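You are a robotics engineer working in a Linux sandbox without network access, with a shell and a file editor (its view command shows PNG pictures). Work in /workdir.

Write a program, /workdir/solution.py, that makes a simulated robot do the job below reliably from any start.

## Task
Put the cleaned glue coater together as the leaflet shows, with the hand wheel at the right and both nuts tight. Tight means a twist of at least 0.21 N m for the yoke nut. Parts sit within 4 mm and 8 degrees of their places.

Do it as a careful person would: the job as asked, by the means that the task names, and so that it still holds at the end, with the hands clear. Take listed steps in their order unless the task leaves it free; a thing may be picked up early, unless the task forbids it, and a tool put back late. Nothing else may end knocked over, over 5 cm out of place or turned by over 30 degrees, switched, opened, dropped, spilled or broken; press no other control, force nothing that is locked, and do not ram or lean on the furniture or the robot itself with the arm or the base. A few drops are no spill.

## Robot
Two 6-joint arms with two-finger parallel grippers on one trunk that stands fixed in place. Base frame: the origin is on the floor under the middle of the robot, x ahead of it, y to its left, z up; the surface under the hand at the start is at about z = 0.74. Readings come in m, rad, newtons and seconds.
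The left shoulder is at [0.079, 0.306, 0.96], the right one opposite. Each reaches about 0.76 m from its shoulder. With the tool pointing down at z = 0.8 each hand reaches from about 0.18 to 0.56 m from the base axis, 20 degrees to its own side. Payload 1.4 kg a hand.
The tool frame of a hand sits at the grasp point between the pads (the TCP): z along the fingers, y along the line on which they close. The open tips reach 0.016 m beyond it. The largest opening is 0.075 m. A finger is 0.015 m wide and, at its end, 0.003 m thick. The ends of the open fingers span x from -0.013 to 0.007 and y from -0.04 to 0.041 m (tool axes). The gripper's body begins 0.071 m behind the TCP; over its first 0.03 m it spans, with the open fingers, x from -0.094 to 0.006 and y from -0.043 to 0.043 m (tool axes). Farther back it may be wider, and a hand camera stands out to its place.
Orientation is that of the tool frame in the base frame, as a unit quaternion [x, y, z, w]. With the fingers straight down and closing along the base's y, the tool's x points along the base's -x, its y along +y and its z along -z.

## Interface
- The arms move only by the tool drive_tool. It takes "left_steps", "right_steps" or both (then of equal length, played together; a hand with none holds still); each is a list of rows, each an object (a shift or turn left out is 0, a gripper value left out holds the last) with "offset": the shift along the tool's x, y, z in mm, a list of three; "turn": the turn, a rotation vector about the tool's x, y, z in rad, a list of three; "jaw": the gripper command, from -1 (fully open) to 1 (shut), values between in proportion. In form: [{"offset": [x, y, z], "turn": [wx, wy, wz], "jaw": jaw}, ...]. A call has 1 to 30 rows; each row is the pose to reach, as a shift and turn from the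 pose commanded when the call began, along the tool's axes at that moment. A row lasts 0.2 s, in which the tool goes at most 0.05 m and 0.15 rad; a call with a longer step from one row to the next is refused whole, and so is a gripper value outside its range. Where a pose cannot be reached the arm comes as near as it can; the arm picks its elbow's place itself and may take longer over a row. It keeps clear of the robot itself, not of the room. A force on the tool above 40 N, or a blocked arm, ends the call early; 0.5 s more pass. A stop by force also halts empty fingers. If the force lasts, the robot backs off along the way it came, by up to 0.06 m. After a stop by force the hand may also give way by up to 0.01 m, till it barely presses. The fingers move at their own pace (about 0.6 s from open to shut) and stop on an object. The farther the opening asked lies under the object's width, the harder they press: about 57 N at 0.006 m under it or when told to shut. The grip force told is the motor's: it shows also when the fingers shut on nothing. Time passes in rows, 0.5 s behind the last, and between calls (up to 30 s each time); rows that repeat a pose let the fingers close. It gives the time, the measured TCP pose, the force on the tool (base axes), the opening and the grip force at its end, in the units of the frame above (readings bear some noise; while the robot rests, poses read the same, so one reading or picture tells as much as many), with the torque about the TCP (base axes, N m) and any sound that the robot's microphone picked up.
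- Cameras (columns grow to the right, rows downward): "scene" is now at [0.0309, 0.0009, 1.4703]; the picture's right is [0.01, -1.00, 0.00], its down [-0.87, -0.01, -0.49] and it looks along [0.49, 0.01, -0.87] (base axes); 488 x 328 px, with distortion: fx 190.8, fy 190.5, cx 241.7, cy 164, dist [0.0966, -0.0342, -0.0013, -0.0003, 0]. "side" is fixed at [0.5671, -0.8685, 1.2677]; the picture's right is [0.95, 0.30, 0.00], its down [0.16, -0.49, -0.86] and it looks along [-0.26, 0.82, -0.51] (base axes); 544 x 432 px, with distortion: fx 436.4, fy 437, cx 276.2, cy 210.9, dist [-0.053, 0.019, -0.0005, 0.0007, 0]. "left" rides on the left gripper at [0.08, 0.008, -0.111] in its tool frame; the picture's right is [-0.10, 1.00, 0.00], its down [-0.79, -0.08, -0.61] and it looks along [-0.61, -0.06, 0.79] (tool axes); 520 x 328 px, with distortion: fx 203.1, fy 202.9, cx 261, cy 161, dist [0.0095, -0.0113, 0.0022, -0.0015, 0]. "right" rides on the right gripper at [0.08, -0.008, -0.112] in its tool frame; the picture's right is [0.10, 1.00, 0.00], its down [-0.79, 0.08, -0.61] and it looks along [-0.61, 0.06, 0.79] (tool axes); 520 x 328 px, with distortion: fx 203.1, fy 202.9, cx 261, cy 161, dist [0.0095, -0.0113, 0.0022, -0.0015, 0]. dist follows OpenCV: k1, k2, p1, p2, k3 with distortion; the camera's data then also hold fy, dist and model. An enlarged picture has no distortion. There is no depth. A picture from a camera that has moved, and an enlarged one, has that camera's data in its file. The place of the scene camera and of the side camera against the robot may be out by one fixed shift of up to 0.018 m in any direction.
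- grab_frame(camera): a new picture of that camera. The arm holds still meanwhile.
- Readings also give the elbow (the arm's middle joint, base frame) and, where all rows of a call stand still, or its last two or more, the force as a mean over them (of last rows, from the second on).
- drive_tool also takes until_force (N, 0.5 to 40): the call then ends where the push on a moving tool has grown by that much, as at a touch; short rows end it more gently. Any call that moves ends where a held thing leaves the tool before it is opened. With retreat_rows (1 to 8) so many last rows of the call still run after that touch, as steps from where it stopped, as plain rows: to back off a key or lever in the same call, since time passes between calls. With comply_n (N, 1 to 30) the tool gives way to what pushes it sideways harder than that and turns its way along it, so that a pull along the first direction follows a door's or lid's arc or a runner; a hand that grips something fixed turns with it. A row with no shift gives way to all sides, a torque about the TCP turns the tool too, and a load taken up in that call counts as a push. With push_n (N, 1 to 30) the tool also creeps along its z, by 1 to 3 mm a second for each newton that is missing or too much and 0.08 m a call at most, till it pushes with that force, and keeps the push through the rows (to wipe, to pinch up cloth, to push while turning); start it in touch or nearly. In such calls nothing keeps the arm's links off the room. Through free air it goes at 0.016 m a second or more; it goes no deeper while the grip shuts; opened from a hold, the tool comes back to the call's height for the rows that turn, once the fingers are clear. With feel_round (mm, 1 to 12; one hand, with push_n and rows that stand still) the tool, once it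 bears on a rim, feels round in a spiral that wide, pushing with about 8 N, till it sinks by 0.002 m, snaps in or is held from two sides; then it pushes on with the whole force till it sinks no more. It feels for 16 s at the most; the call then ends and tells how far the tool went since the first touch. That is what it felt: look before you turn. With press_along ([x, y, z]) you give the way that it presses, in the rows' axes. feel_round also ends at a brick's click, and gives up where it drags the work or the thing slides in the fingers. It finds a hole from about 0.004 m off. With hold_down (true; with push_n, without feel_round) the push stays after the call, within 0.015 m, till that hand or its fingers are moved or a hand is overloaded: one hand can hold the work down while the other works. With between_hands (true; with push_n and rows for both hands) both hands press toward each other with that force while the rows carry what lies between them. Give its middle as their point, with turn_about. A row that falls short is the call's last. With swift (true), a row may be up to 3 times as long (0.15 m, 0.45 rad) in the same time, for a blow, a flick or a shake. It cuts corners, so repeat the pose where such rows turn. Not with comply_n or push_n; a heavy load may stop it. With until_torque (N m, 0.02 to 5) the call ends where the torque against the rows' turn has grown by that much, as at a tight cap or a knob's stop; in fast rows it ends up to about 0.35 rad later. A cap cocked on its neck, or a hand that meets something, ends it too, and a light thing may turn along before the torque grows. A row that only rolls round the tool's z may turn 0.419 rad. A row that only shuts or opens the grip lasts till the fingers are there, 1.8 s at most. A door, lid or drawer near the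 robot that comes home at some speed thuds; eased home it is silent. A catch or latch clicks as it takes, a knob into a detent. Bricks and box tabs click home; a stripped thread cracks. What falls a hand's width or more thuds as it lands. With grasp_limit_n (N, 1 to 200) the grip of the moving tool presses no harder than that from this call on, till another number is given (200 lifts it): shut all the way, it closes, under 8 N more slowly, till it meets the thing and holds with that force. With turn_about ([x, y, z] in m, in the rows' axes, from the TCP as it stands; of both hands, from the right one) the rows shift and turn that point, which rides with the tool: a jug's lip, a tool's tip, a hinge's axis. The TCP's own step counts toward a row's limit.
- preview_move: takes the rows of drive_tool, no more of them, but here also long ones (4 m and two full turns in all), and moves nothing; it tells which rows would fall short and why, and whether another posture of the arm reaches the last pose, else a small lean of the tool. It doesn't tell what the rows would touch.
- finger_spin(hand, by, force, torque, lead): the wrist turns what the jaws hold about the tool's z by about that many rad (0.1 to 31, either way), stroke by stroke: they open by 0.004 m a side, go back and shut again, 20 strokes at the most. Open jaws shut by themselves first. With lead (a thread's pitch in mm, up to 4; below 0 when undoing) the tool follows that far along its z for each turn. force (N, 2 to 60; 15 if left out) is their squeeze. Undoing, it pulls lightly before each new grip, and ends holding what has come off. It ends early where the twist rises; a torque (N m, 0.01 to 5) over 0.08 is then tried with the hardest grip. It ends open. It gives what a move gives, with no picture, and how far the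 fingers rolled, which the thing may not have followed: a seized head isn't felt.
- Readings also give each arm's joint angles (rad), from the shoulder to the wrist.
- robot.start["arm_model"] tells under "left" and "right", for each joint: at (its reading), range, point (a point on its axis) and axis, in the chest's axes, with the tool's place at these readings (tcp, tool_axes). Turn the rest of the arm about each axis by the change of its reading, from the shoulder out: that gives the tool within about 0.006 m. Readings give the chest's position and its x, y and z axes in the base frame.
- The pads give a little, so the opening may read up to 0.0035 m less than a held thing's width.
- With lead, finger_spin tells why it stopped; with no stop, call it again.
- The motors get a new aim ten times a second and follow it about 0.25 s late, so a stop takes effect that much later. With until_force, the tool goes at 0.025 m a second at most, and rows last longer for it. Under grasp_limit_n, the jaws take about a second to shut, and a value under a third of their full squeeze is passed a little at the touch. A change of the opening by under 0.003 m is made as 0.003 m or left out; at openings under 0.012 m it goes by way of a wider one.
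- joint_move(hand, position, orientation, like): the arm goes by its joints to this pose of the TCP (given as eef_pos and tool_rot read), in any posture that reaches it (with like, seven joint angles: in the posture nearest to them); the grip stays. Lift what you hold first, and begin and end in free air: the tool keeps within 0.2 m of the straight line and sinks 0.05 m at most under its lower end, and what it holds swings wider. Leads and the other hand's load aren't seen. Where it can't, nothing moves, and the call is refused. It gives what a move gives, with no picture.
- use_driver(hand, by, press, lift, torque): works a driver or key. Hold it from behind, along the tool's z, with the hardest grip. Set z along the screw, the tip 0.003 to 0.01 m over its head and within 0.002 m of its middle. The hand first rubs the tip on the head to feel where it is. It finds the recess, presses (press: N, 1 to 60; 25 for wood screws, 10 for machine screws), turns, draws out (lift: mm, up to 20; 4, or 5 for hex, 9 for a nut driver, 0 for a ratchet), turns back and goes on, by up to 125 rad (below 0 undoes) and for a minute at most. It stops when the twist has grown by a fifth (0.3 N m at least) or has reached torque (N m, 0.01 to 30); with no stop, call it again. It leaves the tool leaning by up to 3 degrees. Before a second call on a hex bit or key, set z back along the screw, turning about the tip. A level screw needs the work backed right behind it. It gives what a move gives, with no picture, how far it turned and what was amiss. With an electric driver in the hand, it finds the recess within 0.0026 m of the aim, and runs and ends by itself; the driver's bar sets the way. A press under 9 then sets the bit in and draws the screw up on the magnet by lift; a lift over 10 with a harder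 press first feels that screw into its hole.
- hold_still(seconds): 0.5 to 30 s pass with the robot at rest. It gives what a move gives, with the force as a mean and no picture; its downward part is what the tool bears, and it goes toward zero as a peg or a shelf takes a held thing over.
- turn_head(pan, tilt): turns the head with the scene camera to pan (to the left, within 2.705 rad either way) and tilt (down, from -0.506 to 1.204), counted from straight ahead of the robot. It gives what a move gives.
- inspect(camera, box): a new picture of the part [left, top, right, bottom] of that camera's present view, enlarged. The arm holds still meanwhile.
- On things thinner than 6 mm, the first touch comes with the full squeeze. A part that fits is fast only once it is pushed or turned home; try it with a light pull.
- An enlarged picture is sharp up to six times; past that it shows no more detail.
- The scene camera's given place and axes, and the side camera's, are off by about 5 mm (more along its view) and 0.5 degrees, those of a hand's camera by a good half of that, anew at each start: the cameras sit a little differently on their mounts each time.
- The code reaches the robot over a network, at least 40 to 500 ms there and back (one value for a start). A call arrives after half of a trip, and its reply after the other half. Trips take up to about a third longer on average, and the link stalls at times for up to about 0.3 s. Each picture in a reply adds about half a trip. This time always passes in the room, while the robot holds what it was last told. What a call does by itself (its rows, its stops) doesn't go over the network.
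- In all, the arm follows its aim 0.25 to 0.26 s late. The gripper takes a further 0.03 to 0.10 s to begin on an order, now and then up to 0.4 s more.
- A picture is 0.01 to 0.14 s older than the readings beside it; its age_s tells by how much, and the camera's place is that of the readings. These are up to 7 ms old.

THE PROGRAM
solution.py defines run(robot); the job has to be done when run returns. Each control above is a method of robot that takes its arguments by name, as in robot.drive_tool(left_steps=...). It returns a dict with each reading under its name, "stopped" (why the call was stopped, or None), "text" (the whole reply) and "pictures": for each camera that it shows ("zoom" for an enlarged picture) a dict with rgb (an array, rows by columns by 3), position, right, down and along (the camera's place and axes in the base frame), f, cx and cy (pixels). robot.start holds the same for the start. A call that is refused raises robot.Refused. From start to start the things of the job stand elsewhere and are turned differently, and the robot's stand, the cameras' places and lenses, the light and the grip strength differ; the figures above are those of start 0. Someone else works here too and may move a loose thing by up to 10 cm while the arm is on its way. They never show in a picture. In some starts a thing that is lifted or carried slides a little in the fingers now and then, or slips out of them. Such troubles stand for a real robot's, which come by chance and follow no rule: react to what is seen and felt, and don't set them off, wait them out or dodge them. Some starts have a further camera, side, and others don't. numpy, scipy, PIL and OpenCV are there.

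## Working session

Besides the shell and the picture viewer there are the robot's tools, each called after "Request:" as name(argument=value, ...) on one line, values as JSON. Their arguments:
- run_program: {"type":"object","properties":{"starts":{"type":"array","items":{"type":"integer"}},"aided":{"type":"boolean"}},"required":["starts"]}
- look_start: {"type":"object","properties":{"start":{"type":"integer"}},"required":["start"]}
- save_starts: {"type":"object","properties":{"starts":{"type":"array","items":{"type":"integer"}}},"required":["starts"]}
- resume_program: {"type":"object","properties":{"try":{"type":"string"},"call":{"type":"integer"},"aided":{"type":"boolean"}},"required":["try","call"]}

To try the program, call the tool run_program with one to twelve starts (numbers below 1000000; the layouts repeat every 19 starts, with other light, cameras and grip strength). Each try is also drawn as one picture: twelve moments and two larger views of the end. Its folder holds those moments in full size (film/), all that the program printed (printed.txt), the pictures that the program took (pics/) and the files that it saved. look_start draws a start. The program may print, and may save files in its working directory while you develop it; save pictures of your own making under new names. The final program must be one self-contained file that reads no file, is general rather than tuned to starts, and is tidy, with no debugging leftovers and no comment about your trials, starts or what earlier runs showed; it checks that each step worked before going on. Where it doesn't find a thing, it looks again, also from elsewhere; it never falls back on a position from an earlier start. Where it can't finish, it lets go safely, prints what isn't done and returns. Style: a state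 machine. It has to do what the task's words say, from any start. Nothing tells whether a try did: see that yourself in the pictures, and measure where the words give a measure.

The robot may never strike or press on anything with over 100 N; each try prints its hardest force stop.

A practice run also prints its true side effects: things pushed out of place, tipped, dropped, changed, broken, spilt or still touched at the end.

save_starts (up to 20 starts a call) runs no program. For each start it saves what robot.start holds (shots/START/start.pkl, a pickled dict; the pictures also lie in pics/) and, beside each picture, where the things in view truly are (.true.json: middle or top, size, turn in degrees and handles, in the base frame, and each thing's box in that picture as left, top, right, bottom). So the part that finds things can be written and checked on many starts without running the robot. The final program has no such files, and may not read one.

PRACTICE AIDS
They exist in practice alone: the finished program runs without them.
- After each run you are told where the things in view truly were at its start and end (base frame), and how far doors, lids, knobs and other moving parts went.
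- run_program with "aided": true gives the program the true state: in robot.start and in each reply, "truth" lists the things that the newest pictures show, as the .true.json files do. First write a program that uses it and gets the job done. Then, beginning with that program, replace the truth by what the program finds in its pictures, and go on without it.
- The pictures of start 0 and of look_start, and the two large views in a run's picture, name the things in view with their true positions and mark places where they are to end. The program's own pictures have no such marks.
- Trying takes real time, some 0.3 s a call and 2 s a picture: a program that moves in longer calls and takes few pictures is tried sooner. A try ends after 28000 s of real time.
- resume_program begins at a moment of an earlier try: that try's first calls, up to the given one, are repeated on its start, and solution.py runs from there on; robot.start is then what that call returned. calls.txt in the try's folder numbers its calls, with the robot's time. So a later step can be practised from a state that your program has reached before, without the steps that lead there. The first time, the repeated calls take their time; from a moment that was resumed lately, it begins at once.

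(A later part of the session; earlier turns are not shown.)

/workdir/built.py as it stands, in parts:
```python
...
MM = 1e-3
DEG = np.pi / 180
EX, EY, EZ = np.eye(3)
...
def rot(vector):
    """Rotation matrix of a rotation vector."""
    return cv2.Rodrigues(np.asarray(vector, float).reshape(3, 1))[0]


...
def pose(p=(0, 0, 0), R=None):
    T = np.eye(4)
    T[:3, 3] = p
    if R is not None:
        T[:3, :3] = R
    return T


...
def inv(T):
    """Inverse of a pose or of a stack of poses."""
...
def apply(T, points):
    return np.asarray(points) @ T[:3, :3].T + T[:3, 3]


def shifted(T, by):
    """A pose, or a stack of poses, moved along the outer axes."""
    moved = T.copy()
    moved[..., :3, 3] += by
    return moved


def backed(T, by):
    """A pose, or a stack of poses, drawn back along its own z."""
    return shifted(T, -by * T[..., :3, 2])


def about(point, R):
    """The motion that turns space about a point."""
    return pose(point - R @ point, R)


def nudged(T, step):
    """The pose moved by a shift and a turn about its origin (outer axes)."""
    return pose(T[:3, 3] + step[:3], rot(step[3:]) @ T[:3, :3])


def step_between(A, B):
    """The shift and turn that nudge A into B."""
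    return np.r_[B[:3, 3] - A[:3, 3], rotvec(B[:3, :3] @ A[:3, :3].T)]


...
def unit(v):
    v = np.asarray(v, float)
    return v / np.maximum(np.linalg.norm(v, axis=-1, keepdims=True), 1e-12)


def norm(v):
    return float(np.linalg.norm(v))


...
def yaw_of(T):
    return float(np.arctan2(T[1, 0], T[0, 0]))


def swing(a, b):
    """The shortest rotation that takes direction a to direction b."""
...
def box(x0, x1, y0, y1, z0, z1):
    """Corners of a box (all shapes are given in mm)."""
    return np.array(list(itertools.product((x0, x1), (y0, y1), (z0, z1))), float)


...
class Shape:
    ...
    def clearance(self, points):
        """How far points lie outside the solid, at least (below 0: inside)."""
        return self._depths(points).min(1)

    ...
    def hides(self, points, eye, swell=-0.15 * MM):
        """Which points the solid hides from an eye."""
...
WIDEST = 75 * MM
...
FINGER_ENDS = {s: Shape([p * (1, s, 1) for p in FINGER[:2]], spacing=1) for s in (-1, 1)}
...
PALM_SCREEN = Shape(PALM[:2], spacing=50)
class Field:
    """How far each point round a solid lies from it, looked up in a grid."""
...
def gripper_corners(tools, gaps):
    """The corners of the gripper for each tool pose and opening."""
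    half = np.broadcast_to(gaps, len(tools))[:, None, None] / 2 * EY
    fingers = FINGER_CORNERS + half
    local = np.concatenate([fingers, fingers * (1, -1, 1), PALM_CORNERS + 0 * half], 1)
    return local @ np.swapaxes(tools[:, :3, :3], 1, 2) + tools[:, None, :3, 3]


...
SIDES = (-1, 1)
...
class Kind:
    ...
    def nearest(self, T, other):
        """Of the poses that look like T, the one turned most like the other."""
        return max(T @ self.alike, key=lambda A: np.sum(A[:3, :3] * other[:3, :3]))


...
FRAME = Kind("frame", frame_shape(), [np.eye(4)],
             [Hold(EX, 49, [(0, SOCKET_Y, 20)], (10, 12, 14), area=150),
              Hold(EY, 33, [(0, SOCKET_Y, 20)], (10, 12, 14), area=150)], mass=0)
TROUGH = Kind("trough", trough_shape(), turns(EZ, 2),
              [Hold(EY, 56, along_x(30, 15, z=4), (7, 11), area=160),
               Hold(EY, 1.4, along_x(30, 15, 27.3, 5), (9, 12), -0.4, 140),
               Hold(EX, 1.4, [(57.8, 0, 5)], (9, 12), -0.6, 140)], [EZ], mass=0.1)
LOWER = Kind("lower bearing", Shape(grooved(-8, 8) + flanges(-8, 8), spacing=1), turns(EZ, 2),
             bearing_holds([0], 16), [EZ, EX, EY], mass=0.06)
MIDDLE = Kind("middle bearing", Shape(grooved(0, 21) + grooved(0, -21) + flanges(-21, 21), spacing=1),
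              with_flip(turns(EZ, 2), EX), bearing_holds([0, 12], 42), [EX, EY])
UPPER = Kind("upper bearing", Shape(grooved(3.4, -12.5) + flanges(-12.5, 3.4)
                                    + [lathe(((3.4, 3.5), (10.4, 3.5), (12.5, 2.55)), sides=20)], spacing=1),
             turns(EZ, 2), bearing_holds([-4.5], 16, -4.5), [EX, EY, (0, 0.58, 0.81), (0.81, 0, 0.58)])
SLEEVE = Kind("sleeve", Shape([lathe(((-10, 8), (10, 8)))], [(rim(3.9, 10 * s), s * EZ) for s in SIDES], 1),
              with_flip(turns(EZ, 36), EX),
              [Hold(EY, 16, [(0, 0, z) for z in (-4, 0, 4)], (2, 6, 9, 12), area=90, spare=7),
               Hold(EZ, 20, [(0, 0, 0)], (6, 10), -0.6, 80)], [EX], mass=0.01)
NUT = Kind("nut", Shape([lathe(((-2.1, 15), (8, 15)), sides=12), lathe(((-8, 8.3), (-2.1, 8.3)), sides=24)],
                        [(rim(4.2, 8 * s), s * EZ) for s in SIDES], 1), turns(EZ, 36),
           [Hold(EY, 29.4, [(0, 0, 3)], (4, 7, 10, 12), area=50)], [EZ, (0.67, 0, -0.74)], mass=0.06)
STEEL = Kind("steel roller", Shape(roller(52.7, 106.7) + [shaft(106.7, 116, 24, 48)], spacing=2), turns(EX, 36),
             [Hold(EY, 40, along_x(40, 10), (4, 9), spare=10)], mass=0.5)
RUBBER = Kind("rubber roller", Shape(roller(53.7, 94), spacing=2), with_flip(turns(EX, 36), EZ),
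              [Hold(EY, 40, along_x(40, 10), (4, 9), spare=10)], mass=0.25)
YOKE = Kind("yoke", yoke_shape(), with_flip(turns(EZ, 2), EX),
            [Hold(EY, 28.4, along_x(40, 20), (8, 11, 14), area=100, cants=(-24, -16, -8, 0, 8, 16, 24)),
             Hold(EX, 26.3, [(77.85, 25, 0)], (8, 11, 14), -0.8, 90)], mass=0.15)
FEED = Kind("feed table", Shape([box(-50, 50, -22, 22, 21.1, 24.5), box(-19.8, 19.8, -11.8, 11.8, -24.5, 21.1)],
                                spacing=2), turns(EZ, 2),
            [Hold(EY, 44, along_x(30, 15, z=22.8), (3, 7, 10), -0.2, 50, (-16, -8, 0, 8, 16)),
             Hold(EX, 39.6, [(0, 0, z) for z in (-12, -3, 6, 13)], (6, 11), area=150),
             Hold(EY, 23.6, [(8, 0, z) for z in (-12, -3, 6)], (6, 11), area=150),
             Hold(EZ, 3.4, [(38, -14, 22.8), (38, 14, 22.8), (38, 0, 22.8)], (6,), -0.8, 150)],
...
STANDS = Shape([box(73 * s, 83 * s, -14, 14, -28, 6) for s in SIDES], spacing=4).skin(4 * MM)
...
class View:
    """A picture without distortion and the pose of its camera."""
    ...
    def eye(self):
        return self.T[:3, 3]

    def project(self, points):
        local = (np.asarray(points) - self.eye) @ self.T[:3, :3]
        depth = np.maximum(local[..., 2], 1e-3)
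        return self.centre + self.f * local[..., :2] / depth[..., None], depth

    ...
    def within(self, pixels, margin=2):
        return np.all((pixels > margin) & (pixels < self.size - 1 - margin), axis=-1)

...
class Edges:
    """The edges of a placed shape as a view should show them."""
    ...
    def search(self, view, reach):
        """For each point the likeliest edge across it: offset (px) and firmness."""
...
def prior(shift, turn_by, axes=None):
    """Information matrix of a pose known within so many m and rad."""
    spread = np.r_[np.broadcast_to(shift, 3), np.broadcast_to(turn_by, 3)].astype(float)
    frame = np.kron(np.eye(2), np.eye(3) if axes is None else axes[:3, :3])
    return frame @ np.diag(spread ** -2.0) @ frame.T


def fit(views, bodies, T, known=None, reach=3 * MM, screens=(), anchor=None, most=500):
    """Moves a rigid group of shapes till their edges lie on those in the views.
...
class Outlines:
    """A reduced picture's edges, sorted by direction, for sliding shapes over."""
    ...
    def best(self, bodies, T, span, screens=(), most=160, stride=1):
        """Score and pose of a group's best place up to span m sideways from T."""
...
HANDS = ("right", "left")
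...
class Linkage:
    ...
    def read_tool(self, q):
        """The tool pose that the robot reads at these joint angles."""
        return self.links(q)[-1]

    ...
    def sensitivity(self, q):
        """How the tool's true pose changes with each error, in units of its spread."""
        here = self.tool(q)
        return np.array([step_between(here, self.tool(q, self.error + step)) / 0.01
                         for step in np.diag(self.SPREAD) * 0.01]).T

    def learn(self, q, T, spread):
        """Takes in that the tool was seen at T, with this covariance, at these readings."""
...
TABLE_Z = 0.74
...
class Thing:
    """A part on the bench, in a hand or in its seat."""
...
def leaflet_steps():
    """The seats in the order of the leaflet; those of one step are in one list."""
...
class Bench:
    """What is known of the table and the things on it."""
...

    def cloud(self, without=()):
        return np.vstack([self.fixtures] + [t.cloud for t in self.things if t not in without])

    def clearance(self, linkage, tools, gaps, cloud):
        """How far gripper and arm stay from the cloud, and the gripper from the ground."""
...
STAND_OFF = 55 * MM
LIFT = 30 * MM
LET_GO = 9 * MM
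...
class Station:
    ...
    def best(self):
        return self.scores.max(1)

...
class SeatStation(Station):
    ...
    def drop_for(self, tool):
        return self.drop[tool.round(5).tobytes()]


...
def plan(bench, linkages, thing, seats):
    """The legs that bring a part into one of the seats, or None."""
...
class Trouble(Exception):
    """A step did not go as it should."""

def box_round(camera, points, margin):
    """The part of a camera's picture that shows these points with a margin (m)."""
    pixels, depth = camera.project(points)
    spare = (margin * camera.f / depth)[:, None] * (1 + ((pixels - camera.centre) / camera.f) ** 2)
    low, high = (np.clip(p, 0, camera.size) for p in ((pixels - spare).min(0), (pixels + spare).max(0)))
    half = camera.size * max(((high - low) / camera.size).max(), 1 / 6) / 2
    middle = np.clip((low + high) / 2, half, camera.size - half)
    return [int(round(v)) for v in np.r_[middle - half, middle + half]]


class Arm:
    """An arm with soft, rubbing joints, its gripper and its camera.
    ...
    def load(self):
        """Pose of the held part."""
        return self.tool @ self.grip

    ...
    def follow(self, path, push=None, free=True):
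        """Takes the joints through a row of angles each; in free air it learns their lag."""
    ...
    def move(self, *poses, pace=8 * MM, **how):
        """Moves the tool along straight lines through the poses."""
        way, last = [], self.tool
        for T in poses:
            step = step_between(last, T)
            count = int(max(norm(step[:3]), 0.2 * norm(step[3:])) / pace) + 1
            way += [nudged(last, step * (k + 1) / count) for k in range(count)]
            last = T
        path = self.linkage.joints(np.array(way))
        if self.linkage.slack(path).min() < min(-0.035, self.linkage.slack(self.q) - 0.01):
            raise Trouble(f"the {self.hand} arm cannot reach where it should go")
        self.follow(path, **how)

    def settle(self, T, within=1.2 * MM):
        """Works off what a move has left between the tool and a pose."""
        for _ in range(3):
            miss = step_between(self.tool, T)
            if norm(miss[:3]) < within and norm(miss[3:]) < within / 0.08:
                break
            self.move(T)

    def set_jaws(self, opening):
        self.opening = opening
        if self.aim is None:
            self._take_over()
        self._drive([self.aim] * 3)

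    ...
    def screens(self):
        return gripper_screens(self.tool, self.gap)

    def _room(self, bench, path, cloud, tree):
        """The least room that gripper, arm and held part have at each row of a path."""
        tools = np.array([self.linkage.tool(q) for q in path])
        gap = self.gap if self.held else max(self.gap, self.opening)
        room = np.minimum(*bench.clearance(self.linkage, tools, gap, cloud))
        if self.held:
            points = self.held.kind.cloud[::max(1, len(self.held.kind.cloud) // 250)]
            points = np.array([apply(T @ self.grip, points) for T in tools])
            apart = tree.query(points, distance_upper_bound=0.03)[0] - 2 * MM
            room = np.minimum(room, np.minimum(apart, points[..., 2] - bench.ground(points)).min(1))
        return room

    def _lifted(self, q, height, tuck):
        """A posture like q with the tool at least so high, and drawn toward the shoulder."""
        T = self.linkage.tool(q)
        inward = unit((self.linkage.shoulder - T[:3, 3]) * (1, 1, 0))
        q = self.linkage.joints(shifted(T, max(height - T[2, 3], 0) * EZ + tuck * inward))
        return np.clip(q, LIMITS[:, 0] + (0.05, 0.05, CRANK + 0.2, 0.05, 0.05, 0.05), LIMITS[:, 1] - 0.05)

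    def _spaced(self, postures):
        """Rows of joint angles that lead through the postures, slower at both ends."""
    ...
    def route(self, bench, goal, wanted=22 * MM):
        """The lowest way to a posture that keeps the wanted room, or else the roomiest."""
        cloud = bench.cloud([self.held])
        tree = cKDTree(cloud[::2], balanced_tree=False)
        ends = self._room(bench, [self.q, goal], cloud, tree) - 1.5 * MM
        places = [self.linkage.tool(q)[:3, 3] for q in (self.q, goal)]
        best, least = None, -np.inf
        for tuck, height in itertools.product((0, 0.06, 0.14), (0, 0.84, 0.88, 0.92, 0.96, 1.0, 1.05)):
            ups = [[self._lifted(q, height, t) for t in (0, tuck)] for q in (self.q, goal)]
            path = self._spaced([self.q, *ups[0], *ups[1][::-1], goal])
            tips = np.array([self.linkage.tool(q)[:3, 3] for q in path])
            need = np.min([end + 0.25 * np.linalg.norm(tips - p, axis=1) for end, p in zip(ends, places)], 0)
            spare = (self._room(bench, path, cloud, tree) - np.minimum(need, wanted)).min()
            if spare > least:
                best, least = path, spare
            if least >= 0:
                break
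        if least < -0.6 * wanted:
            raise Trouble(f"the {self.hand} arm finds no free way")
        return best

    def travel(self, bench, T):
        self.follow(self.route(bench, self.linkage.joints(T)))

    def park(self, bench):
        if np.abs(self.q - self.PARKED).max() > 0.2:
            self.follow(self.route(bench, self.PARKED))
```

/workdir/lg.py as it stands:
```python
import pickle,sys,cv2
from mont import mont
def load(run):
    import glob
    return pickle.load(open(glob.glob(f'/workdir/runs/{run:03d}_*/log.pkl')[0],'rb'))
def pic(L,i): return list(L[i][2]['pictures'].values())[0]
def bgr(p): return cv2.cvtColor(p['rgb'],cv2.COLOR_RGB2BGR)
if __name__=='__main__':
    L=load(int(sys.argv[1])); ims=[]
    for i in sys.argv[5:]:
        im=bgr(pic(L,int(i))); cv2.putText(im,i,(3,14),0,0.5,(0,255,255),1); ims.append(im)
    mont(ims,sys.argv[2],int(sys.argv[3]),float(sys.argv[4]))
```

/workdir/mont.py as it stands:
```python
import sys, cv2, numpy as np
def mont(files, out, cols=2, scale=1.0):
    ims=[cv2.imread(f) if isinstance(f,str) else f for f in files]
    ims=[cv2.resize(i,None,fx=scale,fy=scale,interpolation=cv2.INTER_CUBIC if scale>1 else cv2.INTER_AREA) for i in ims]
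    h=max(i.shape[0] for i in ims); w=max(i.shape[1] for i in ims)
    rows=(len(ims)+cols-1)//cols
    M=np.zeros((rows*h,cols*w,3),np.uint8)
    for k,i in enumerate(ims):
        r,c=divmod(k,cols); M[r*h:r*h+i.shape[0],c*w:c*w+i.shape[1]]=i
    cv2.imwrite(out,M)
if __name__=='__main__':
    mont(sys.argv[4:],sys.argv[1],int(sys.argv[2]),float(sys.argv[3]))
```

```bash
cd /workdir && cat > src/g_measure.py <<'E'


# ---------------------------------------------------------------- measuring with a hand's camera

ALONE = np.eye(4)


def extent(shape, T):
    """The corners of the box round a placed shape."""
    return apply(T, box(*np.c_[shape.low, shape.high].ravel()))


def locate(view, shape, guesses, span, spread, screens=(), grain=None, tried=3):
    """The best fit of a shape that lies up to span m sideways from one of the guessed poses."""
    grain = grain or min(shape.radius / 22, 2 * MM)
    outlines = Outlines(view, view.f / norm(view.eye - guesses[0][:3, 3]) * grain)
    slid = sorted((outlines.best([(shape, ALONE)], T, span, screens) for T in guesses), key=lambda s: -s[0])
    fits = [fit([view], [(shape, ALONE)], T, spread, 3 * grain, screens) for _, T in slid[:tried]]
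    return max(fits, key=lambda f: f.score)


def find_mount(arm):
    """Measures where the camera sits on the gripper, by the outline of the fingers."""
    sights = []
    for opening in (20 * MM, 45 * MM):
        arm.set_jaws(opening)
        tips = box(-30, 6, -opening / MM / 2 - 8, opening / MM / 2 + 8, -20, 16) * MM
        view = arm.look(apply(arm.tool, tips), 3 * MM)
        view.T = arm.read_mount
        sights += [(view, FINGER_ENDS[s], s * arm.opening / 2 * EY) for s in SIDES]
    shift = np.zeros(3)
    for reach in np.array([4.5, 3, 2, 1.3, 0.9, 0.7, 0.7]) * MM:
        information, pull = np.eye(3) / (2.5 * MM) ** 2, -shift / (2.5 * MM) ** 2
        for view, shape, place in sights:
            wide = reach * view.f / 0.14
            edges = Edges(view, shape, pose(shift + place), most=None)
            offset, firm = edges.search(view, wide)
            weight = edges.weight / 12 * firm * edges.outline * (shape.points[edges.index, 2] > -33 * MM)
            slopes = edges.slopes(view, np.zeros(3))[:, :3]
            trust = slopes.T * weight / (1 + (2 * offset / wide) ** 2) ** 2
            information, pull = information + trust @ slopes, pull + trust @ offset
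        shift = shift + np.linalg.solve(information, pull)
    arm.mount = shifted(arm.read_mount, -shift)


def at_tool(spread, frame, tool):
    """The covariance of a tool pose that is known from a sight of the frame."""
    carry = np.eye(6)
    carry[:3, 3:] = np.cross(tool[:3, 3] - frame[:3, 3], np.eye(3))
    return carry @ (spread + np.diag(np.r_[[0.3 * MM] * 3, [0.08 * DEG] * 3] ** 2)) @ carry.T


def lookouts(arm, bench, count=160):
    """Safe postures of all sorts from which the hand's camera sees the whole frame."""
    random = np.random.default_rng(0)
    corners = extent(FRAME.shape, bench.frame.T)
    tree, middle = cKDTree(bench.cloud()[::4]), corners.mean(0)
    postures = []
    for q in random.uniform((-0.7, -0.2, 0.8, -0.2, 0.9, -1.8), (1.2, 1.1, 2.5, 1.45, 2.25, 1.8), (12000, 6)):
        tool = arm.linkage.read_tool(q)
        if not (0.84 < tool[2, 3] < 1.04 and 0.22 < tool[0, 3] < middle[0] and tool[2, 2] < -0.55
                and -0.45 < arm.linkage.side * tool[1, 3] < 0.1):
            continue
        arm.camera.T = tool @ arm.mount
        body = gripper_corners(tool[None], WIDEST)[0]
        if (0.18 < norm(arm.camera.eye - middle) < 0.46 and body[:, 2].min() > TABLE_Z + 0.1
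                and arm.camera.within(arm.camera.project(corners)[0], 0).mean() > 0.8
                and tree.query(body)[0].min() > 0.07
                and not PALM_SCREEN.hides(apply(inv(tool), middle[None]), arm.mount[:3, 3], 0.01)[0]):
            postures.append(q)
        if len(postures) == count:
            break
    return postures


def calibrate(arm, bench, sights=7):
    """Learns an arm's errors from sights of the frame out of the most telling postures."""
    frame, linkage = bench.frame.T, arm.linkage
    postures = lookouts(arm, bench)
    gains = []
    for q in postures:
        slopes, tool = linkage.sensitivity(q), linkage.tool(q)
        gains.append(slopes.T @ np.linalg.solve(at_tool(np.diag([3e-7] * 3 + [3e-6] * 3), frame, tool), slopes))
    known = np.eye(len(linkage.error))
    for _ in range(min(sights + 6, len(postures))):
        seen = len(linkage.sightings)
        worth = np.linalg.slogdet(known + np.array(gains))[1]
        if seen < 2:
            worth += 300 * np.minimum([linkage.tool(q)[2, 3] for q in postures], 0.98)
        q, gain = postures.pop(worth.argmax()), gains.pop(worth.argmax())
        try:
            arm.follow(arm.route(bench, q, 25 * MM if seen > 1 else 60 * MM))
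        except NoWay:
            continue
        span = (0.055, 0.035, 0.025, 0.015)[min(seen, 3)]
        view = arm.look(extent(FRAME.shape, frame), span / 2)
        middle = apply(frame, 0.06 * EZ)
        ray = unit(middle - view.eye)
        guesses = [shifted(about(middle, rot(ray * roll * span * 0.8)) @ frame, ray * far * span * 0.35)
                   for roll in range(-2, 3) for far in (-1, 0, 1)]
        found = locate(view, FRAME.shape, guesses, span, prior(0.03, 0.1), arm.screens())
        note("calibrate", arm.hand, seen, found.share, mm(step_between(frame, found.T)))
        if found.share > 0.42:
            tool = frame @ inv(found.T) @ arm.tool
            linkage.learn(arm.q, tool, at_tool(np.linalg.inv(found.information), frame, tool))
            known += gain
        if len(linkage.sightings) == sights:
            return
    if len(linkage.sightings) < 4:
        raise Trouble(f"the {arm.hand} hand's camera does not find the frame")


def screens_for(bench, arm, thing):
    """The gripper and the known things near a thing that may hide it."""
    near = [t for t in bench.things if t is not thing
            and norm(t.place - thing.place) < t.kind.shape.radius + thing.kind.shape.radius + 0.05]
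    return arm.screens() + [(t.kind.shape, t.T, 0.8 * MM) for t in near]


def measure_frame(arm, bench, views, spread):
    """Fits the frame anew and takes its seated parts along; tells how well it showed."""
    frame = bench.frame
    found = fit(views, [(FRAME.shape, ALONE)], frame.T, prior(spread, spread / 0.25), 1.5 * spread,
                screens_for(bench, arm, frame))
    note("frame", found.share, mm(step_between(frame.T, found.T)))
    if found.share > 0.35:
        bench.move_frame(found.T)
    return found.share > 0.35


def measure_grip(arm, view, spread):
    """Fits the held part between the fingers; tells how well it showed."""
    held, tool = arm.held, arm.tool
    known = prior((spread, 0.6 * MM + spread / 4, spread), (1.2 * DEG, spread / 0.025, 1.2 * DEG), tool)
    found = fit([view], [(held.kind.shape, ALONE)], arm.load, known, 1.5 * spread, arm.screens())
    note("grip", found.share, mm(step_between(arm.grip, inv(tool) @ found.T)))
    if found.share > 0.35:
        arm.grip = inv(tool) @ found.T
    held.T = arm.load
    return found.share > 0.35
E
python3 - <<'E'
import re
p='/workdir/src/f_arm.py'; s=open(p).read()
s=s.replace('''def box_round(''','''class NoWay(Trouble):
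    """The arm cannot get where it should go; nothing has moved."""


def box_round(''',1)
s=s.replace('raise Trouble(f"the {self.hand} arm cannot reach','raise NoWay(f"the {self.hand} arm cannot reach').replace('raise Trouble(f"the {self.hand} arm finds no free way")','raise NoWay(f"the {self.hand} arm finds no free way")')
s=s.replace("spare = (self._room(bench, path, cloud, tree) - np.minimum(need, wanted)).min()","spare = (self._room(bench, path, cloud, tree, wanted) - np.minimum(need, wanted)).min()")
s=s.replace("ends = self._room(bench, [self.q, goal], cloud, tree) - 1.5 * MM","ends = self._room(bench, [self.q, goal], cloud, tree, wanted) - 1.5 * MM")
s=s.replace('''    def _room(self, bench, path, cloud, tree):''','''    def _room(self, bench, path, cloud, tree, wanted):''')
s=s.replace('''        room = np.minimum(*bench.clearance(self.linkage, tools, gap, cloud))
''','''        apart, above = bench.clearance(self.linkage, tools, gap, cloud)
        if wanted > Field.FAR:
            apart = np.where(apart < Field.FAR - MM, apart, tree.query(gripper_corners(tools, gap))[0].min(1))
        room = np.minimum(apart, above)
''')
open(p,'w').write(s)
p='/workdir/src/d_reach.py'; s=open(p).read()
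s=s.replace('''    def cloud(self, without=()):''','''    def move_frame(self, T):
        motion = T @ inv(self.frame.T)
        for thing in self.things:
            if thing.seat or thing is self.frame:
                thing.T = motion @ thing.T

    def cloud(self, without=()):''')
open(p,'w').write(s)
E
cat > src/h_survey.py <<'E'


# ---------------------------------------------------------------- the head camera

WORK_AREA = box(0.2, 0.8, -0.6, 0.64, TABLE_Z, TABLE_Z + 0.02)


def panorama(robot, camera, points, zoom):
    """One picture of these points, put together from enlarged ones."""
    pixels = camera.project(points)[0]
    low, high = (np.clip(p, 0, camera.size) for p in (pixels.min(0) - 4, pixels.max(0) + 4))
    tile = np.round(camera.size / zoom)
    counts = np.ceil((high - low) / (tile - 3)).astype(int)
    start = np.clip((low + high - counts * (tile - 3)) / 2, 0, None)
    views = []
    for k in itertools.product(*map(range, counts)):
        corner = np.minimum(start + np.array(k) * (tile - 3), camera.size - tile)
        reply = robot.inspect(camera="scene", box=[int(v) for v in np.r_[corner, corner + tile]])
        views.append(View(reply["pictures"]["zoom"]))
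    f = camera.f * zoom
    low = np.min([-v.centre / v.f * f for v in views], 0)
    high = np.max([(v.size - v.centre) / v.f * f for v in views], 0)
    size = tuple((high - low).astype(int))
    total, weight = np.zeros((*size[::-1], 3), np.float32), np.zeros(size[::-1], np.float32)
    for view in views:
        warp = np.c_[np.eye(2) * f / view.f, -low - view.centre * f / view.f]
        inner = np.pad(np.ones(view.size[::-1] - 4, np.float32), 2)
        share = cv2.warpAffine(cv2.distanceTransform(inner.astype(np.uint8), cv2.DIST_C, 3), warp, size)
        total += cv2.warpAffine(view.rgb, warp, size, borderMode=cv2.BORDER_REPLICATE) * share[..., None]
        weight += share
    rgb = (total / np.maximum(weight, 1e-6)[..., None]).astype(np.uint8)
    rgb = cv2.inpaint(rgb, (weight == 0).astype(np.uint8), 1, cv2.INPAINT_TELEA)
    return View({"rgb": rgb, "f": f, "cx": -low[0], "cy": -low[1]}, views[0].T)
E
cat > src/j_job.py <<'E'


# ---------------------------------------------------------------- the job

class Job:
    def __init__(self, robot):
        self.robot = robot
        self.arms = [Arm(robot, hand) for hand in HANDS]
        self.steps = leaflet_steps()
        self.bench = None

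    def take(self, leg, thing):
        arm, bench = self.arms[leg.arm], self.bench
        self.arms[1 - leg.arm].park(bench)
        hold = inv(thing.T) @ leg.take
        arm.opening = leg.opening
        for _ in range(3):
            arm.travel(bench, backed(thing.T @ hold, STAND_OFF))
            view = arm.look(extent(thing.kind.shape, thing.T), 12 * MM)
            found = locate(view, thing.kind.shape, [thing.T], 12 * MM, prior(4 * MM, 3 * DEG),
                           screens_for(bench, arm, thing))
            miss = step_between(thing.T, found.T)
            note("take", thing.kind.name, found.share, mm(miss))
            if found.share < 0.35:
                raise Trouble("not found")
            thing.T = found.T
            if norm(miss[:3]) < 8 * MM:
                break
        goal = thing.T @ hold
        arm.move(backed(goal, 35 * MM), backed(goal, 20 * MM), goal, pace=6 * MM)
        note("  arrive", mm(step_between(goal, arm.tool)))
        arm.settle(goal)
        note("  settled", mm(step_between(goal, arm.tool)))
        arm.grip = inv(arm.tool) @ thing.T
        arm.set_jaws(0.0)
        note("  gap", arm.gap / MM, leg.width / MM)
        if abs(arm.gap - leg.width + 1 * MM) > 3.5 * MM:
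            raise Trouble("bad grip")
        arm.grip[1, 3] = inv(hold)[1, 3]
        arm.held = thing
        arm.move(shifted(arm.tool, LIFT * EZ))
        note("  lifted", mm(step_between(shifted(goal, LIFT * EZ), arm.tool)))
        measure_grip(arm, arm.look(extent(thing.kind.shape, arm.load), 4 * MM), 2 * MM)

    def let_go(self, arm, opening):
        arm.held.T = arm.load
        arm.opening = opening
        arm.held = None
        arm.set_jaws(opening)
        arm.move(backed(arm.tool, STAND_OFF))

    def set_down(self, leg, thing):
        arm, bench = self.arms[leg.arm], self.bench
        goal = thing.kind.nearest(leg.goal.T, leg.leave @ arm.grip)
        arm.travel(bench, shifted(goal, LIFT * EZ) @ inv(arm.grip))
        arm.move(shifted(goal, -2 * MM * EZ) @ inv(arm.grip), pace=5 * MM, free=False)
        note("set down", mm(step_between(goal, arm.load)))
        self.let_go(arm, leg.opening)

    def fit_in(self, leg, thing):
        arm, bench, seat = self.arms[leg.arm], self.bench, leg.goal.seat
        at = inv(bench.frame.T) @ thing.kind.nearest(bench.frame.T @ seat.at, leg.leave @ arm.grip)
        if len(thing.kind.alike) > 30:
            spin = inv(bench.frame.T) @ leg.leave @ arm.grip
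            axis = EZ if thing.kind in (SLEEVE, NUT) else EX
            at[:3, :3] = swing(spin[:3, :3] @ axis, at[:3, :3] @ axis) @ spin[:3, :3]

        def over(height, offset=np.zeros(6)):
            return bench.frame.T @ nudged(shifted(at, height * EZ), offset) @ inv(arm.grip)

        def miss():
            return step_between(at, inv(bench.frame.T) @ arm.load) - np.r_[0, 0, seat.mouth, 0, 0, 0]

        def look(spread, wide):
            views = [arm.look(extent(thing.kind.shape, arm.load), 18 * MM)]
            measure_grip(arm, views[0], 1.5 * MM)
            if wide:
                views.append(arm.look(extent(FRAME.shape, bench.frame.T), 0))
            measure_frame(arm, bench, views, spread)

        arm.travel(bench, over(seat.clear))
        look(3 * MM, True)
        arm.move(over(min(seat.clear, seat.mouth + 14 * MM)))
        note("  above", mm(miss()))
        look(1 * MM, True)
        offset = np.zeros(6)
        for peck in range(12):
            arm.move(over(seat.mouth + 12 * MM, offset + np.r_[2 * MM, 2 * MM, 0, 0, 0, 1.2 * DEG]),
                     over(seat.mouth + 5 * MM, offset), over(seat.mouth + 2.5 * MM, offset), pace=3 * MM, free=False)
            before = miss()
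            arm.move(over(seat.mouth - 6 * MM, offset), pace=2 * MM, free=False)
            note("  peck", peck, mm(before), mm(miss()))
            if miss()[2] < -3 * MM:
                break
            look(0.7 * MM, False)
            note("   seen", mm(miss()))
            offset -= 0.7 * miss() * (1, 1, 0, 1, 1, 1)
        else:
            raise Trouble("does not go in")
        drop = leg.goal.drop_for(leg.leave)
        arm.move(over(drop, offset), pace=4 * MM, free=False)
        note("  down", drop / MM, mm(miss() + np.r_[0, 0, seat.mouth - drop, 0, 0, 0]))
        if thing.kind is NUT:
            raise Trouble("nut")
        self.let_go(arm, leg.width + LET_GO)
        thing.T, thing.seat, seat.thing = bench.frame.T @ at, seat, thing
E
cat > src/x_dev.py <<'E'


import pickle, sys, time, traceback
np.set_printoptions(precision=3, suppress=True, linewidth=200)
KINDS={'coater frame':FRAME,'glue trough':TROUGH,'feed table':FEED,'steel roller':STEEL,'rubber roller':RUBBER,'yoke':YOKE,'lower bearing':LOWER,'middle bearing':MIDDLE,'upper bearing':UPPER,'spring sleeve':SLEEVE,'yoke nut':NUT}
def mm(s): return np.r_[s[:3]*1000,s[3:]/DEG].round(1)
LOG={'n':0,'f':None,'truth':{}, 'trace':[]}
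def note(*a):
    if LOG['f'] is None: return
    print(LOG['n'],*[round(float(x),2) if isinstance(x,(float,np.floating)) else x for x in a],file=LOG['f'],flush=True)
class Spy:
    def __init__(s,r): s.r=r; s.start=r.start; s.Refused=r.Refused
    def __getattr__(s,name):
        def call(**kw):
            r=getattr(s.r,name)(**kw); LOG['n']+=1
            if 'truth' in r and r.get('pictures'): LOG['last']=r['truth']
            LOG['trace'].append((name,kw,{k:v for k,v in r.items() if k not in('pictures','text')}))
            if r.get('stopped'): note('STOPPED',r['stopped'])
            return r
        return call
def tp(t):
    k=KINDS[t['name']]; T=pose(t['centre'],rot(EZ*t['yaw']*DEG)); c=(k.shape.low+k.shape.high)/2
    return k,T@pose(-c)
def bench_of(tr):
    b=Bench(Thing(*tp([t for t in tr if t['name']=='coater frame'][0])))
    for t in tr:
        if t['name'] not in KINDS: continue
        k,T=tp(t)
        if k is FRAME: continue
        if t['tilt']>40 and 'roller' not in t['name']:
            R=k.rests[{FEED:2 if t['tilt']<60 else 3,NUT:2,SLEEVE:1,LOWER:2,MIDDLE:1,UPPER:1}[k]]; T=T@R
        b.things.append(Thing(k,T))
        if k in (STEEL,RUBBER): b.fixtures=np.vstack([b.fixtures,apply(T,STANDS)])
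        if k is STEEL: b.front=T[0,3]-0.15; M=T
    b.mats=[(pose(M[:3,3]+(0.015,0.0,0),rot(EZ*(yaw_of(M)+np.pi/2))),np.array([0.175,0.17])),(pose(M[:3,3]+(0.015,-0.59,0)),np.array([0.175,0.17]))]
    y,z=np.meshgrid(np.arange(-0.17,0.17,0.008),np.arange(0.74,1.0,0.008))
    b.fixtures=np.vstack([b.fixtures,np.c_[b.frame.place[0]+0.13+0*y.ravel(),y.ravel()+b.frame.place[1],z.ravel()]])
    return b
def start(robot):
    LOG['f']=open('notes.txt','w'); robot=Spy(robot); job=Job(robot)
    for arm in job.arms:
        arm.follow(arm._spaced([arm.q,arm._lifted(arm.q,1.02,0),Arm.PARKED]))
    robot.turn_head(pan=0.03,tilt=1.0)
    cam=View(robot.grab_frame(camera='scene')['pictures']['scene']); tr=LOG['last']
    pano=panorama(robot,cam,WORK_AREA,5); pickle.dump((pano.rgb,pano.f,pano.centre,pano.T,tr),open('pano.pkl','wb'))
    job.bench=bench_of(tr)
    return robot,job
def truth_note(robot,job):
    robot.grab_frame(camera='scene'); fr=[t for t in LOG['last'] if t['name']=='coater frame']
    F=tp(fr[0])[1] if fr else job.bench.frame.T
    for t in LOG['last']:
        if t['name'] in KINDS and t['name']!='coater frame':
            p=apply(inv(F),np.array(t['centre']))
            if abs(p[0])<0.13 and abs(p[1])<0.1: note('   TRUE',t['name'],(p*1000).round(0),(t['yaw']-yaw_of(F)/DEG+180)%360-180,t['tilt'])
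def run(robot):
    robot,job=start(robot); bench=job.bench
    try:
        for arm in job.arms:
            find_mount(arm); note('mount',mm(step_between(arm.read_mount,arm.mount)))
            arm.opening=WIDEST; calibrate(arm,bench); note('lag',arm.lag*1000); arm.park(bench)
        for step in job.steps:
            for n in range(len(step)):
                seats=[s for s in step if not s.thing]; k=step[0].kind
                thing=[t for t in bench.things if t.kind is k and not t.seat][0]
                for leg_no in range(4):
                    legs,w=plan(bench,[a.linkage for a in job.arms],thing,seats)
                    if not legs: raise Trouble('no plan '+k.name)
                    leg=legs[0]; note('PLAN',k.name,len(legs),HANDS[leg.arm],leg.width*1000,w,np.degrees(np.arccos(-leg.take[2,2])),np.degrees(np.arccos(-leg.leave[2,2])))
                    job.take(leg,thing)
                    if len(legs)==1: job.fit_in(leg,thing); break
                    job.set_down(leg,thing)
            for a in job.arms: a.park(bench)
            truth_note(robot,job)
    except Trouble as e: note('TROUBLE',e); print(e)
    except Exception: note(traceback.format_exc()); print('crash')
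    pickle.dump(LOG['trace'],open('trace.pkl','wb'))
E
cat > dev.py <<'E'
import glob,sys,pickle,json
_src=''.join(open(f).read() for f in sorted(glob.glob('/workdir/src/[a-z]_*.py')))
open('/workdir/built.py','w').write(_src)
exec(compile(_src,'/workdir/built.py','exec'),globals())
from mont import mont
from lg import load,pic
def draw(view,items,scale=2,screens=(),col=(0,255,255),im=None,crop=None):
    if im is None: im=cv2.resize(cv2.cvtColor(view.rgb,cv2.COLOR_RGB2BGR),None,fx=scale,fy=scale,interpolation=cv2.INTER_CUBIC)
    allp=[]
    for k,(shape,T) in enumerate(items):
        e=Edges(view,shape,T,list(screens)+[(s,p,-0.15e-3) for j,(s,p) in enumerate(items) if j!=k],most=None)
        for p in e.pixels: cv2.circle(im,tuple(int(round(v*8)) for v in ((p+0.5)*scale-0.5)),6,col,-1,cv2.LINE_AA,3)
        allp+=list(e.pixels)
    if crop and allp:
        a=np.array(allp)*scale; lo=np.maximum(a.min(0)-crop,0).astype(int); hi=(a.max(0)+crop).astype(int)
        im=im[lo[1]:hi[1],lo[0]:hi[0]]
    return im
def tpose(t): return pose(t['centre'],rot(EZ*t['yaw']*DEG))
if __name__=='__main__': open('/workdir/solution.py','w').write(_src)
E
OMP_NUM_THREADS=1 python3 dev.py && cat > /tmp/a.py <<'E'
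from dev import *
import time
def truth(s):
    th={}
    for f in glob.glob(f'shots/{s}/pics/*.true.json'):
        for t in json.load(open(f))['things']: th[(t['name'],tuple(t['centre']))]=t
    return list(th.values())
class R:
    start=pickle.load(open('shots/9/start.pkl','rb'))
b=bench_of(truth(9))
for h in HANDS:
    a=Arm(R,h); t=time.time(); P=lookouts(a,b); print(len(P),time.time()-t, np.array(P).min(0),np.array(P).max(0))
    a.q=Arm.PARKED.copy(); t=time.time(); r=a.route(b,P[0],0.06); print(len(r),time.time()-t)
for s in range(19):
    b=bench_of(truth(s)); print(s,b.frame.place[:2],round(yaw_of(b.frame.T)/DEG),len(b.things),end=' | ')
E
OMP_NUM_THREADS=1 python3 /tmp/a.py
```

```text
160 0.9047000408172607 [-0.213 -0.192  0.814 -0.164  0.901 -1.773] [1.2   0.772 2.475 1.448 2.246 1.783]
23 0.03574514389038086
160 0.9177095890045166 [-0.351 -0.2    0.814 -0.164  0.901 -1.773] [1.2   0.772 2.47  1.448 2.246 1.783]
23 0.06990718841552734
0 [ 0.508 -0.006] -97 16 | 1 [0.503 0.103] -90 16 | 2 [0.523 0.024] -94 16 | 3 [0.519 0.068] 80 16 | 4 [0.462 0.104] 121 16 | 5 [0.525 0.058] -103 16 | 6 [0.54  0.023] 14 16 | 7 [0.492 0.117] -80 16 | 8 [ 0.55  -0.021] 150 16 | 9 [0.484 0.017] -95 16 | 10 [0.526 0.062] -83 16 | 11 [0.499 0.131] -1 16 | 12 [0.573 0.015] -90 16 | 13 [ 0.569 -0.01 ] -173 16 | 14 [0.546 0.066] -16 16 | 15 [0.543 0.037] 156 16 | 16 [ 0.572 -0.001] -149 16 | 17 [ 0.578 -0.02 ] 161 16 | 18 [0.574 0.044] -99 16 | 
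```

Request:
run_program(starts=[9,4], aided=true)

```text
start 9: the program ran to its end; ended at 263 s after 124 calls; force stops 0; side effects: none; picture: runs/011_start9/film.png
truly, at the start (base frame, m): coater frame middle [0.466, 0.019, 0.814], turned -95.0 degrees; glue trough middle [0.322, 0.409, 0.76], turned -58.0 degrees; feed table middle [0.325, 0.25, 0.773], turned 83.0 degrees; steel roller middle [0.426, 0.304, 0.777], turned -90.0 degrees; rubber roller middle [0.506, 0.315, 0.777], turned -90.0 degrees; yoke middle [0.58, 0.305, 0.761], turned -90.0 degrees; lower bearing middle [0.366, -0.353, 0.757], turned -158.0 degrees; middle bearing middle [0.328, -0.201, 0.77], turned 133.0 degrees; upper bearing middle [0.483, -0.453, 0.758], turned 4.0 degrees; spring sleeve middle [0.278, -0.393, 0.75], turned -124.0 degrees; lower bearing middle [0.435, -0.17, 0.757], turned -72.0 degrees; middle bearing middle [0.565, -0.487, 0.75], turned 70.0 degrees; upper bearing middle [0.426, -0.347, 0.761], turned -44.0 degrees; spring sleeve middle [0.518, -0.409, 0.759], turned 14.0 degrees; yoke nut middle [0.687, -0.29, 0.748], turned 162.0 degrees; yoke nut middle [0.756, -0.363, 0.748], turned -100.0 degrees
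truly, at the end (base frame, m): coater frame middle [0.466, 0.019, 0.814], turned -95.0 degrees; glue trough middle [0.484, 0.021, 0.768], turned -93.0 degrees; feed table middle [0.325, 0.25, 0.773], turned 83.0 degrees; steel roller middle [0.426, 0.304, 0.777], turned -90.0 degrees; rubber roller middle [0.506, 0.315, 0.777], turned -90.0 degrees; yoke middle [0.58, 0.305, 0.761], turned -90.0 degrees; lower bearing middle [0.478, -0.06, 0.776], turned -95.0 degrees; middle bearing middle [0.328, -0.201, 0.77], turned 133.0 degrees; upper bearing middle [0.483, -0.453, 0.758], turned 4.0 degrees; spring sleeve middle [0.278, -0.393, 0.75], turned -124.0 degrees; lower bearing middle [0.388, -0.247, 0.757], turned -64.0 degrees; middle bearing middle [0.565, -0.487, 0.75], turned 70.0 degrees; upper bearing middle [0.426, -0.347, 0.761], turned -44.0 degrees; spring sleeve middle [0.518, -0.409, 0.759], turned 14.0 degrees; yoke nut middle [0.687, -0.29, 0.748], turned 162.0 degrees; yoke nut middle [0.756, -0.363, 0.748], turned -100.0 degrees
not found

start 4: the program ran to its end; ended at 206 s after 110 calls; force stops 0; side effects: coater trough is still touched; picture: runs/011_start4/film.png
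truly, at the start (base frame, m): coater frame middle [0.477, 0.113, 0.814], turned 121.0 degrees; glue trough middle [0.312, 0.54, 0.76], turned -111.0 degrees; feed table middle [0.306, 0.324, 0.773], turned -139.0 degrees; steel roller middle [0.426, 0.404, 0.777], turned -90.0 degrees; rubber roller middle [0.506, 0.415, 0.777], turned -90.0 degrees; yoke middle [0.58, 0.405, 0.761], turned -90.0 degrees; lower bearing middle [0.359, -0.144, 0.757], turned -159.0 degrees; middle bearing middle [0.304, -0.31, 0.77], turned 28.0 degrees; upper bearing middle [0.33, -0.193, 0.761], turned 97.0 degrees; spring sleeve middle [0.428, -0.32, 0.759], turned 76.0 degrees; lower bearing middle [0.46, -0.083, 0.757], turned -132.0 degrees; middle bearing middle [0.392, -0.222, 0.77], turned -179.0 degrees; upper bearing middle [0.527, -0.198, 0.761], turned 16.0 degrees; spring sleeve middle [0.407, -0.275, 0.759], turned 50.0 degrees; yoke nut middle [0.593, -0.251, 0.757], turned -134.0 degrees; yoke nut middle [0.637, -0.307, 0.752], turned -71.0 degrees
truly, at the end (base frame, m): coater frame middle [0.477, 0.113, 0.814], turned 121.0 degrees; glue trough middle [0.461, 0.104, 0.77], turned 122.0 degrees; feed table middle [0.306, 0.324, 0.773], turned -139.0 degrees; steel roller middle [0.426, 0.404, 0.777], turned -90.0 degrees; rubber roller middle [0.506, 0.415, 0.777], turned -90.0 degrees; yoke middle [0.58, 0.405, 0.761], turned -90.0 degrees; lower bearing middle [0.359, -0.144, 0.757], turned -159.0 degrees; middle bearing middle [0.304, -0.31, 0.77], turned 28.0 degrees; upper bearing middle [0.33, -0.193, 0.761], turned 97.0 degrees; spring sleeve middle [0.428, -0.32, 0.759], turned 76.0 degrees; lower bearing middle [0.46, -0.083, 0.757], turned -132.0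 degrees; middle bearing middle [0.392, -0.222, 0.77], turned -179.0 degrees; upper bearing middle [0.527, -0.198, 0.761], turned 16.0 degrees; spring sleeve middle [0.407, -0.275, 0.759], turned 50.0 degrees; yoke nut middle [0.593, -0.251, 0.757], turned -134.0 degrees; yoke nut middle [0.637, -0.307, 0.752], turned -71.0 degrees
does not go in
```

```bash
cd /workdir && cat runs/011_start9/notes.txt | cut -c1-150; echo; grep -v calibrate runs/011_start4/notes.txt | cut -c1-150 | head -30
```

```text
22 mount [-3.1  0.1  3.4  0.   0.   0. ]
24 calibrate right 0 0.72 [-0.   4.7  2.1  0.9  0.3  2.8]
27 calibrate right 1 0.76 [-1.6  3.7 -2.9 -0.6  0.5  0.2]
29 calibrate right 2 0.74 [-4.9  5.7 -2.3  0.1 -0.3  0.2]
32 calibrate right 3 0.81 [ 2.4 -4.9  3.1 -0.6 -0.7  0.2]
35 calibrate right 4 0.76 [-0.8 -6.2 -0.3 -0.3 -0.  -0.1]
38 calibrate right 5 0.8 [ 0.6 -2.6 -1.8 -0.2  0.3 -0.1]
40 calibrate right 6 0.79 [ 0.5 -1.3 -2.1 -0.4  0.   0.2]
40 lag [[ -4.242 -15.006 -18.587 -11.063 -13.299 -11.465]
 [  3.837  21.58    7.546  11.689  10.793  10.91 ]]
45 mount [ 0.9 -0.6 -0.8  0.   0.   0. ]
47 calibrate left 0 0.65 [  0.5 -10.6   5.5  -2.    0.1   1. ]
50 calibrate left 1 0.71 [-0.9 -1.6  4.7 -0.3  0.2  0.4]
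53 calibrate left 2 0.74 [-2.5  3.6 -4.6  0.7  0.8  0.3]
55 calibrate left 3 0.72 [ 0.4 -1.9  0.8 -0.1  0.1  0.5]
57 calibrate left 4 0.7 [ 0.1  4.2 -0.4  0.3  0.2  0.2]
59 calibrate left 5 0.66 [ 0.4 -0.2 -0.7  0.1 -0.4  0.1]
62 calibrate left 6 0.73 [-2.6 -2.8 -0.3 -0.2  0.1 -0.2]
62 lag [[ -6.835 -16.983 -14.666 -18.457 -13.109  -7.101]
 [  2.833  17.863  12.463  14.293  13.101   6.717]]
63 PLAN trough 1 left 1.4 -3.27 10.0 10.0
66 take trough 0.73 [ 5.  -0.7 -2.2 -0.1  0.6 -0.9]
67   arrive [-1.4  1.  -0.3  0.2  0.2  0.2]
70   settled [-1.8  0.2 -0.4  0.   0.2  0.2]
71   gap 2.2 1.4
72   lifted [-1.5  0.1 -0.7  0.   0.2  0.2]
73 grip 0.63 [ 0.9 -0.4 -0.1  0.7 -1.  -0.3]
76 grip 0.63 [ 0.5 -1.  -2.4  1.2 -1.3  0.4]
77 frame 0.65 [ 3.6  0.8  3.2  0.1 -0.8  0.2]
78   above [ 0.4  2.4 19.3  0.5 -0.2 -0.3]
79 grip 0.38 [ 0.   0.1  0.9 -0.6  0.5  0.3]
80 frame 0.27 [-2.   0.3 -0.3  0.1  0.8 -0.1]
82   peck 0 [-0.3 -0.9  3.  -0.1 -0.4  0.2] [ 2.1  1.1  0.7  0.5 -0.4  0. ]
83 grip 0.43 [ 0.2  0.4  0.8  0.3  0.6 -0.1]
83 frame 0.12 [-1.5  0.8  0.1  0.2  0.2 -0.4]
83    seen [3.2 1.8 0.9 0.3 0.1 0. ]
85   peck 1 [-2.4 -1.8 -1.2 -0.7  0.   0.2] [-2.8 -1.4 -2.1 -0.6  0.2  0.2]
86 grip 0.46 [-0.5  0.2  0.6  0.2 -0.2  0.1]
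86 frame 0.29 [-0.8 -0.4  0.7  0.   0.3 -0.1]
86    seen [-1.1 -1.1 -2.  -0.8 -0.2 -0. ]
88   peck 2 [-3.9 -0.1 -0.7  0.1  0.   0.3] [-1.7 -0.  -2.1  0.5  0.1  0. ]
89 grip 0.41 [-0.1  0.2  0.4 -0.1  0.1  0.2]
89 frame 0.14 [ 0.7 -1.1 -0.4 -0.  -0.2 -0.1]
89    seen [ 0.2  0.6 -1.9  0.7 -0.  -0.2]
91   peck 3 [-2.6 -0.3  3.3 -0.2 -0.   0.4] [ 0.2  0.9 -2.2  0.1 -0.   0.2]
92 grip 0.4 [-0.3  0.2  0.3  0.2 -0.1 -0.2]
92 frame 0.14 [ 0.5 -0.6 -0.8  0.1 -0.2 -0.1]
92    seen [ 1.4  1.3 -1.8 -0.  -0.3  0.3]
94   peck 4 [-4.8 -2.1 -0.7 -0.7  0.5  0.1] [-1.2  1.  -1.6  0.4  0.2 -0.1]
95 grip 0.41 [ 0.3 -0.2 -0.3 -0.4  0.1  0. ]
95 frame 0.14 [ 0.7 -0.8 -0.4  0.  -0.3  0. ]
95    seen [-0.6  1.  -1.5  0.7  0.3 -0.2]
97   peck 5 [-2.5 -2.9  0.7 -0.7 -0.1  0.1] [-0.9 -3.2 -3.3 -0.6  0.2 -0. ]
98   down 6.0 [-2.5 -1.2  1.3 -0.7  0.2  0.2]
102    TRUE glue trough [-4. -0. 28.] 2.0 3
102 PLAN lower bearing 1 right 20.0 -3.01 20.0 20.79
104 take lower bearing 0.77 [-3.6 -0.8 -3.5 -0.4 -0.1 -0.4]
105   arrive [-0.   2.  -0.3  0.2  0.2  0.4]
108   settled [ 1.   0.4 -0.2  0.  -0.1  0.1]
109   gap 19.7 20.0
110   lifted [ 0.5  0.7 -2.1  0.1  0.5  0.2]
111 grip 0.82 [ 0.   0.2 -0.  -0.1  0.3  0.1]
113 grip 0.83 [ 0.1 -0.1 -0.2 -0.1 -0.2  0.1]
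114 frame 0.75 [-3.  -1.2 -3.  -0.   0.5 -0.1]
115   above [-2.4  1.2 16.8  0.3  0.2 -0. ]
116 grip 0.84 [ 0.2 -0.  -0.2 -0.1  0.2  0.1]
117 frame 0.75 [ 0.7 -0.7 -0.  -0.2  0.  -0.3]
119   peck 0 [-0.7 -0.   2.9  0.2  0.3  0.1] [-0.3 -0.5 -3.8  0.2  0.3  0.1]
120   down 50.0 [-0.3 -0.2  3.1  0.2  0.2  0.1]
122 PLAN lower bearing 1 right 20.0 -3.0 50.0 50.23
124 take lower bearing 0.13 [ 0.  10.9 -7.8 -0.5  4.4  1.7]
124 TROUBLE not found

22 mount [-3.7  0.6  3.7  0.   0.   0. ]
36 lag [[ -4.299 -17.174 -18.379 -17.685 -13.027 -12.198]
 [  3.805  19.676  11.977  15.74   11.629   7.25 ]]
41 mount [ 4.9  1.  -2.4  0.   0.   0. ]
58 lag [[ -5.103 -15.47  -15.411 -13.509 -13.039 -10.66 ]
 [  2.584  17.503   9.558  14.06   12.617   7.266]]
60 PLAN trough 1 left 1.4 -2.63 5.0 5.0
62 take trough 0.68 [ 0.4  0.7 -2.7  0.3 -0.8 -0.3]
63   arrive [ 1.4  0.1  2.1  0.  -0.5  0.1]
64   settled [ 0.4 -0.   0.2  0.1 -0.   0. ]
65   gap 2.3 1.4
66   lifted [-0.4 -0.9 -1.8 -0.1  0.5 -0.1]
67 grip 0.51 [-1.4 -0.5  1.3  0.4 -0.1  0.1]
70 grip 0.62 [-1.6 -0.6 -1.6  0.8 -2.3  0.7]
71 frame 0.75 [ 1.1 -1.4  0.6 -0.1 -0.3 -0.2]
72   above [-0.2 -2.4 17.7 -0.2  0.7  0.3]
73 grip 0.43 [-0.4  0.1  0.4  0.5 -0.3  0.3]
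74 frame 0.58 [-0.7  0.5 -0.5  0.2  0.2  0. ]
76   peck 0 [-0.8 -1.4  3.7  0.   0.6  0.3] [-2.4 -2.1  1.9 -0.4  0.7  0.2]
77 grip 0.46 [-0.1  0.2 -0.1  0.3  0.1 -0. ]
77 frame 0.62 [-0.2  0.5 -0.4  0.1  0.  -0.1]
77    seen [-2.8 -2.5  2.3 -0.   0.7  0.1]
79   peck 1 [ 0.7 -0.9  4.1 -0.1 -0.1  0.2] [-2.1 -0.9  1.4 -0.5  0.4  0.1]
80 grip 0.46 [-0.   0.  -0.3  0.4 -0.2 -0. ]
80 frame 0.61 [-0.1 -0.6 -0.  -0.1  0.1  0. ]
80    seen [-1.5 -1.8  2.3 -0.2  0.5  0.1]
82   peck 2 [ 3.5  1.2  3.8  0.2 -0.6 -0. ] [ 1.2  1.   1.3 -0.1 -0.3 -0. ]
83 grip 0.45 [-0.1 -0.1  0.4  0.9 -0.2  0.1]
83 frame 0.67 [ 0.2  0.2  0.1  0.1 -0.1  0. ]
83    seen [ 1.1  0.6  0.9  0.9 -0.  -0.2]
```

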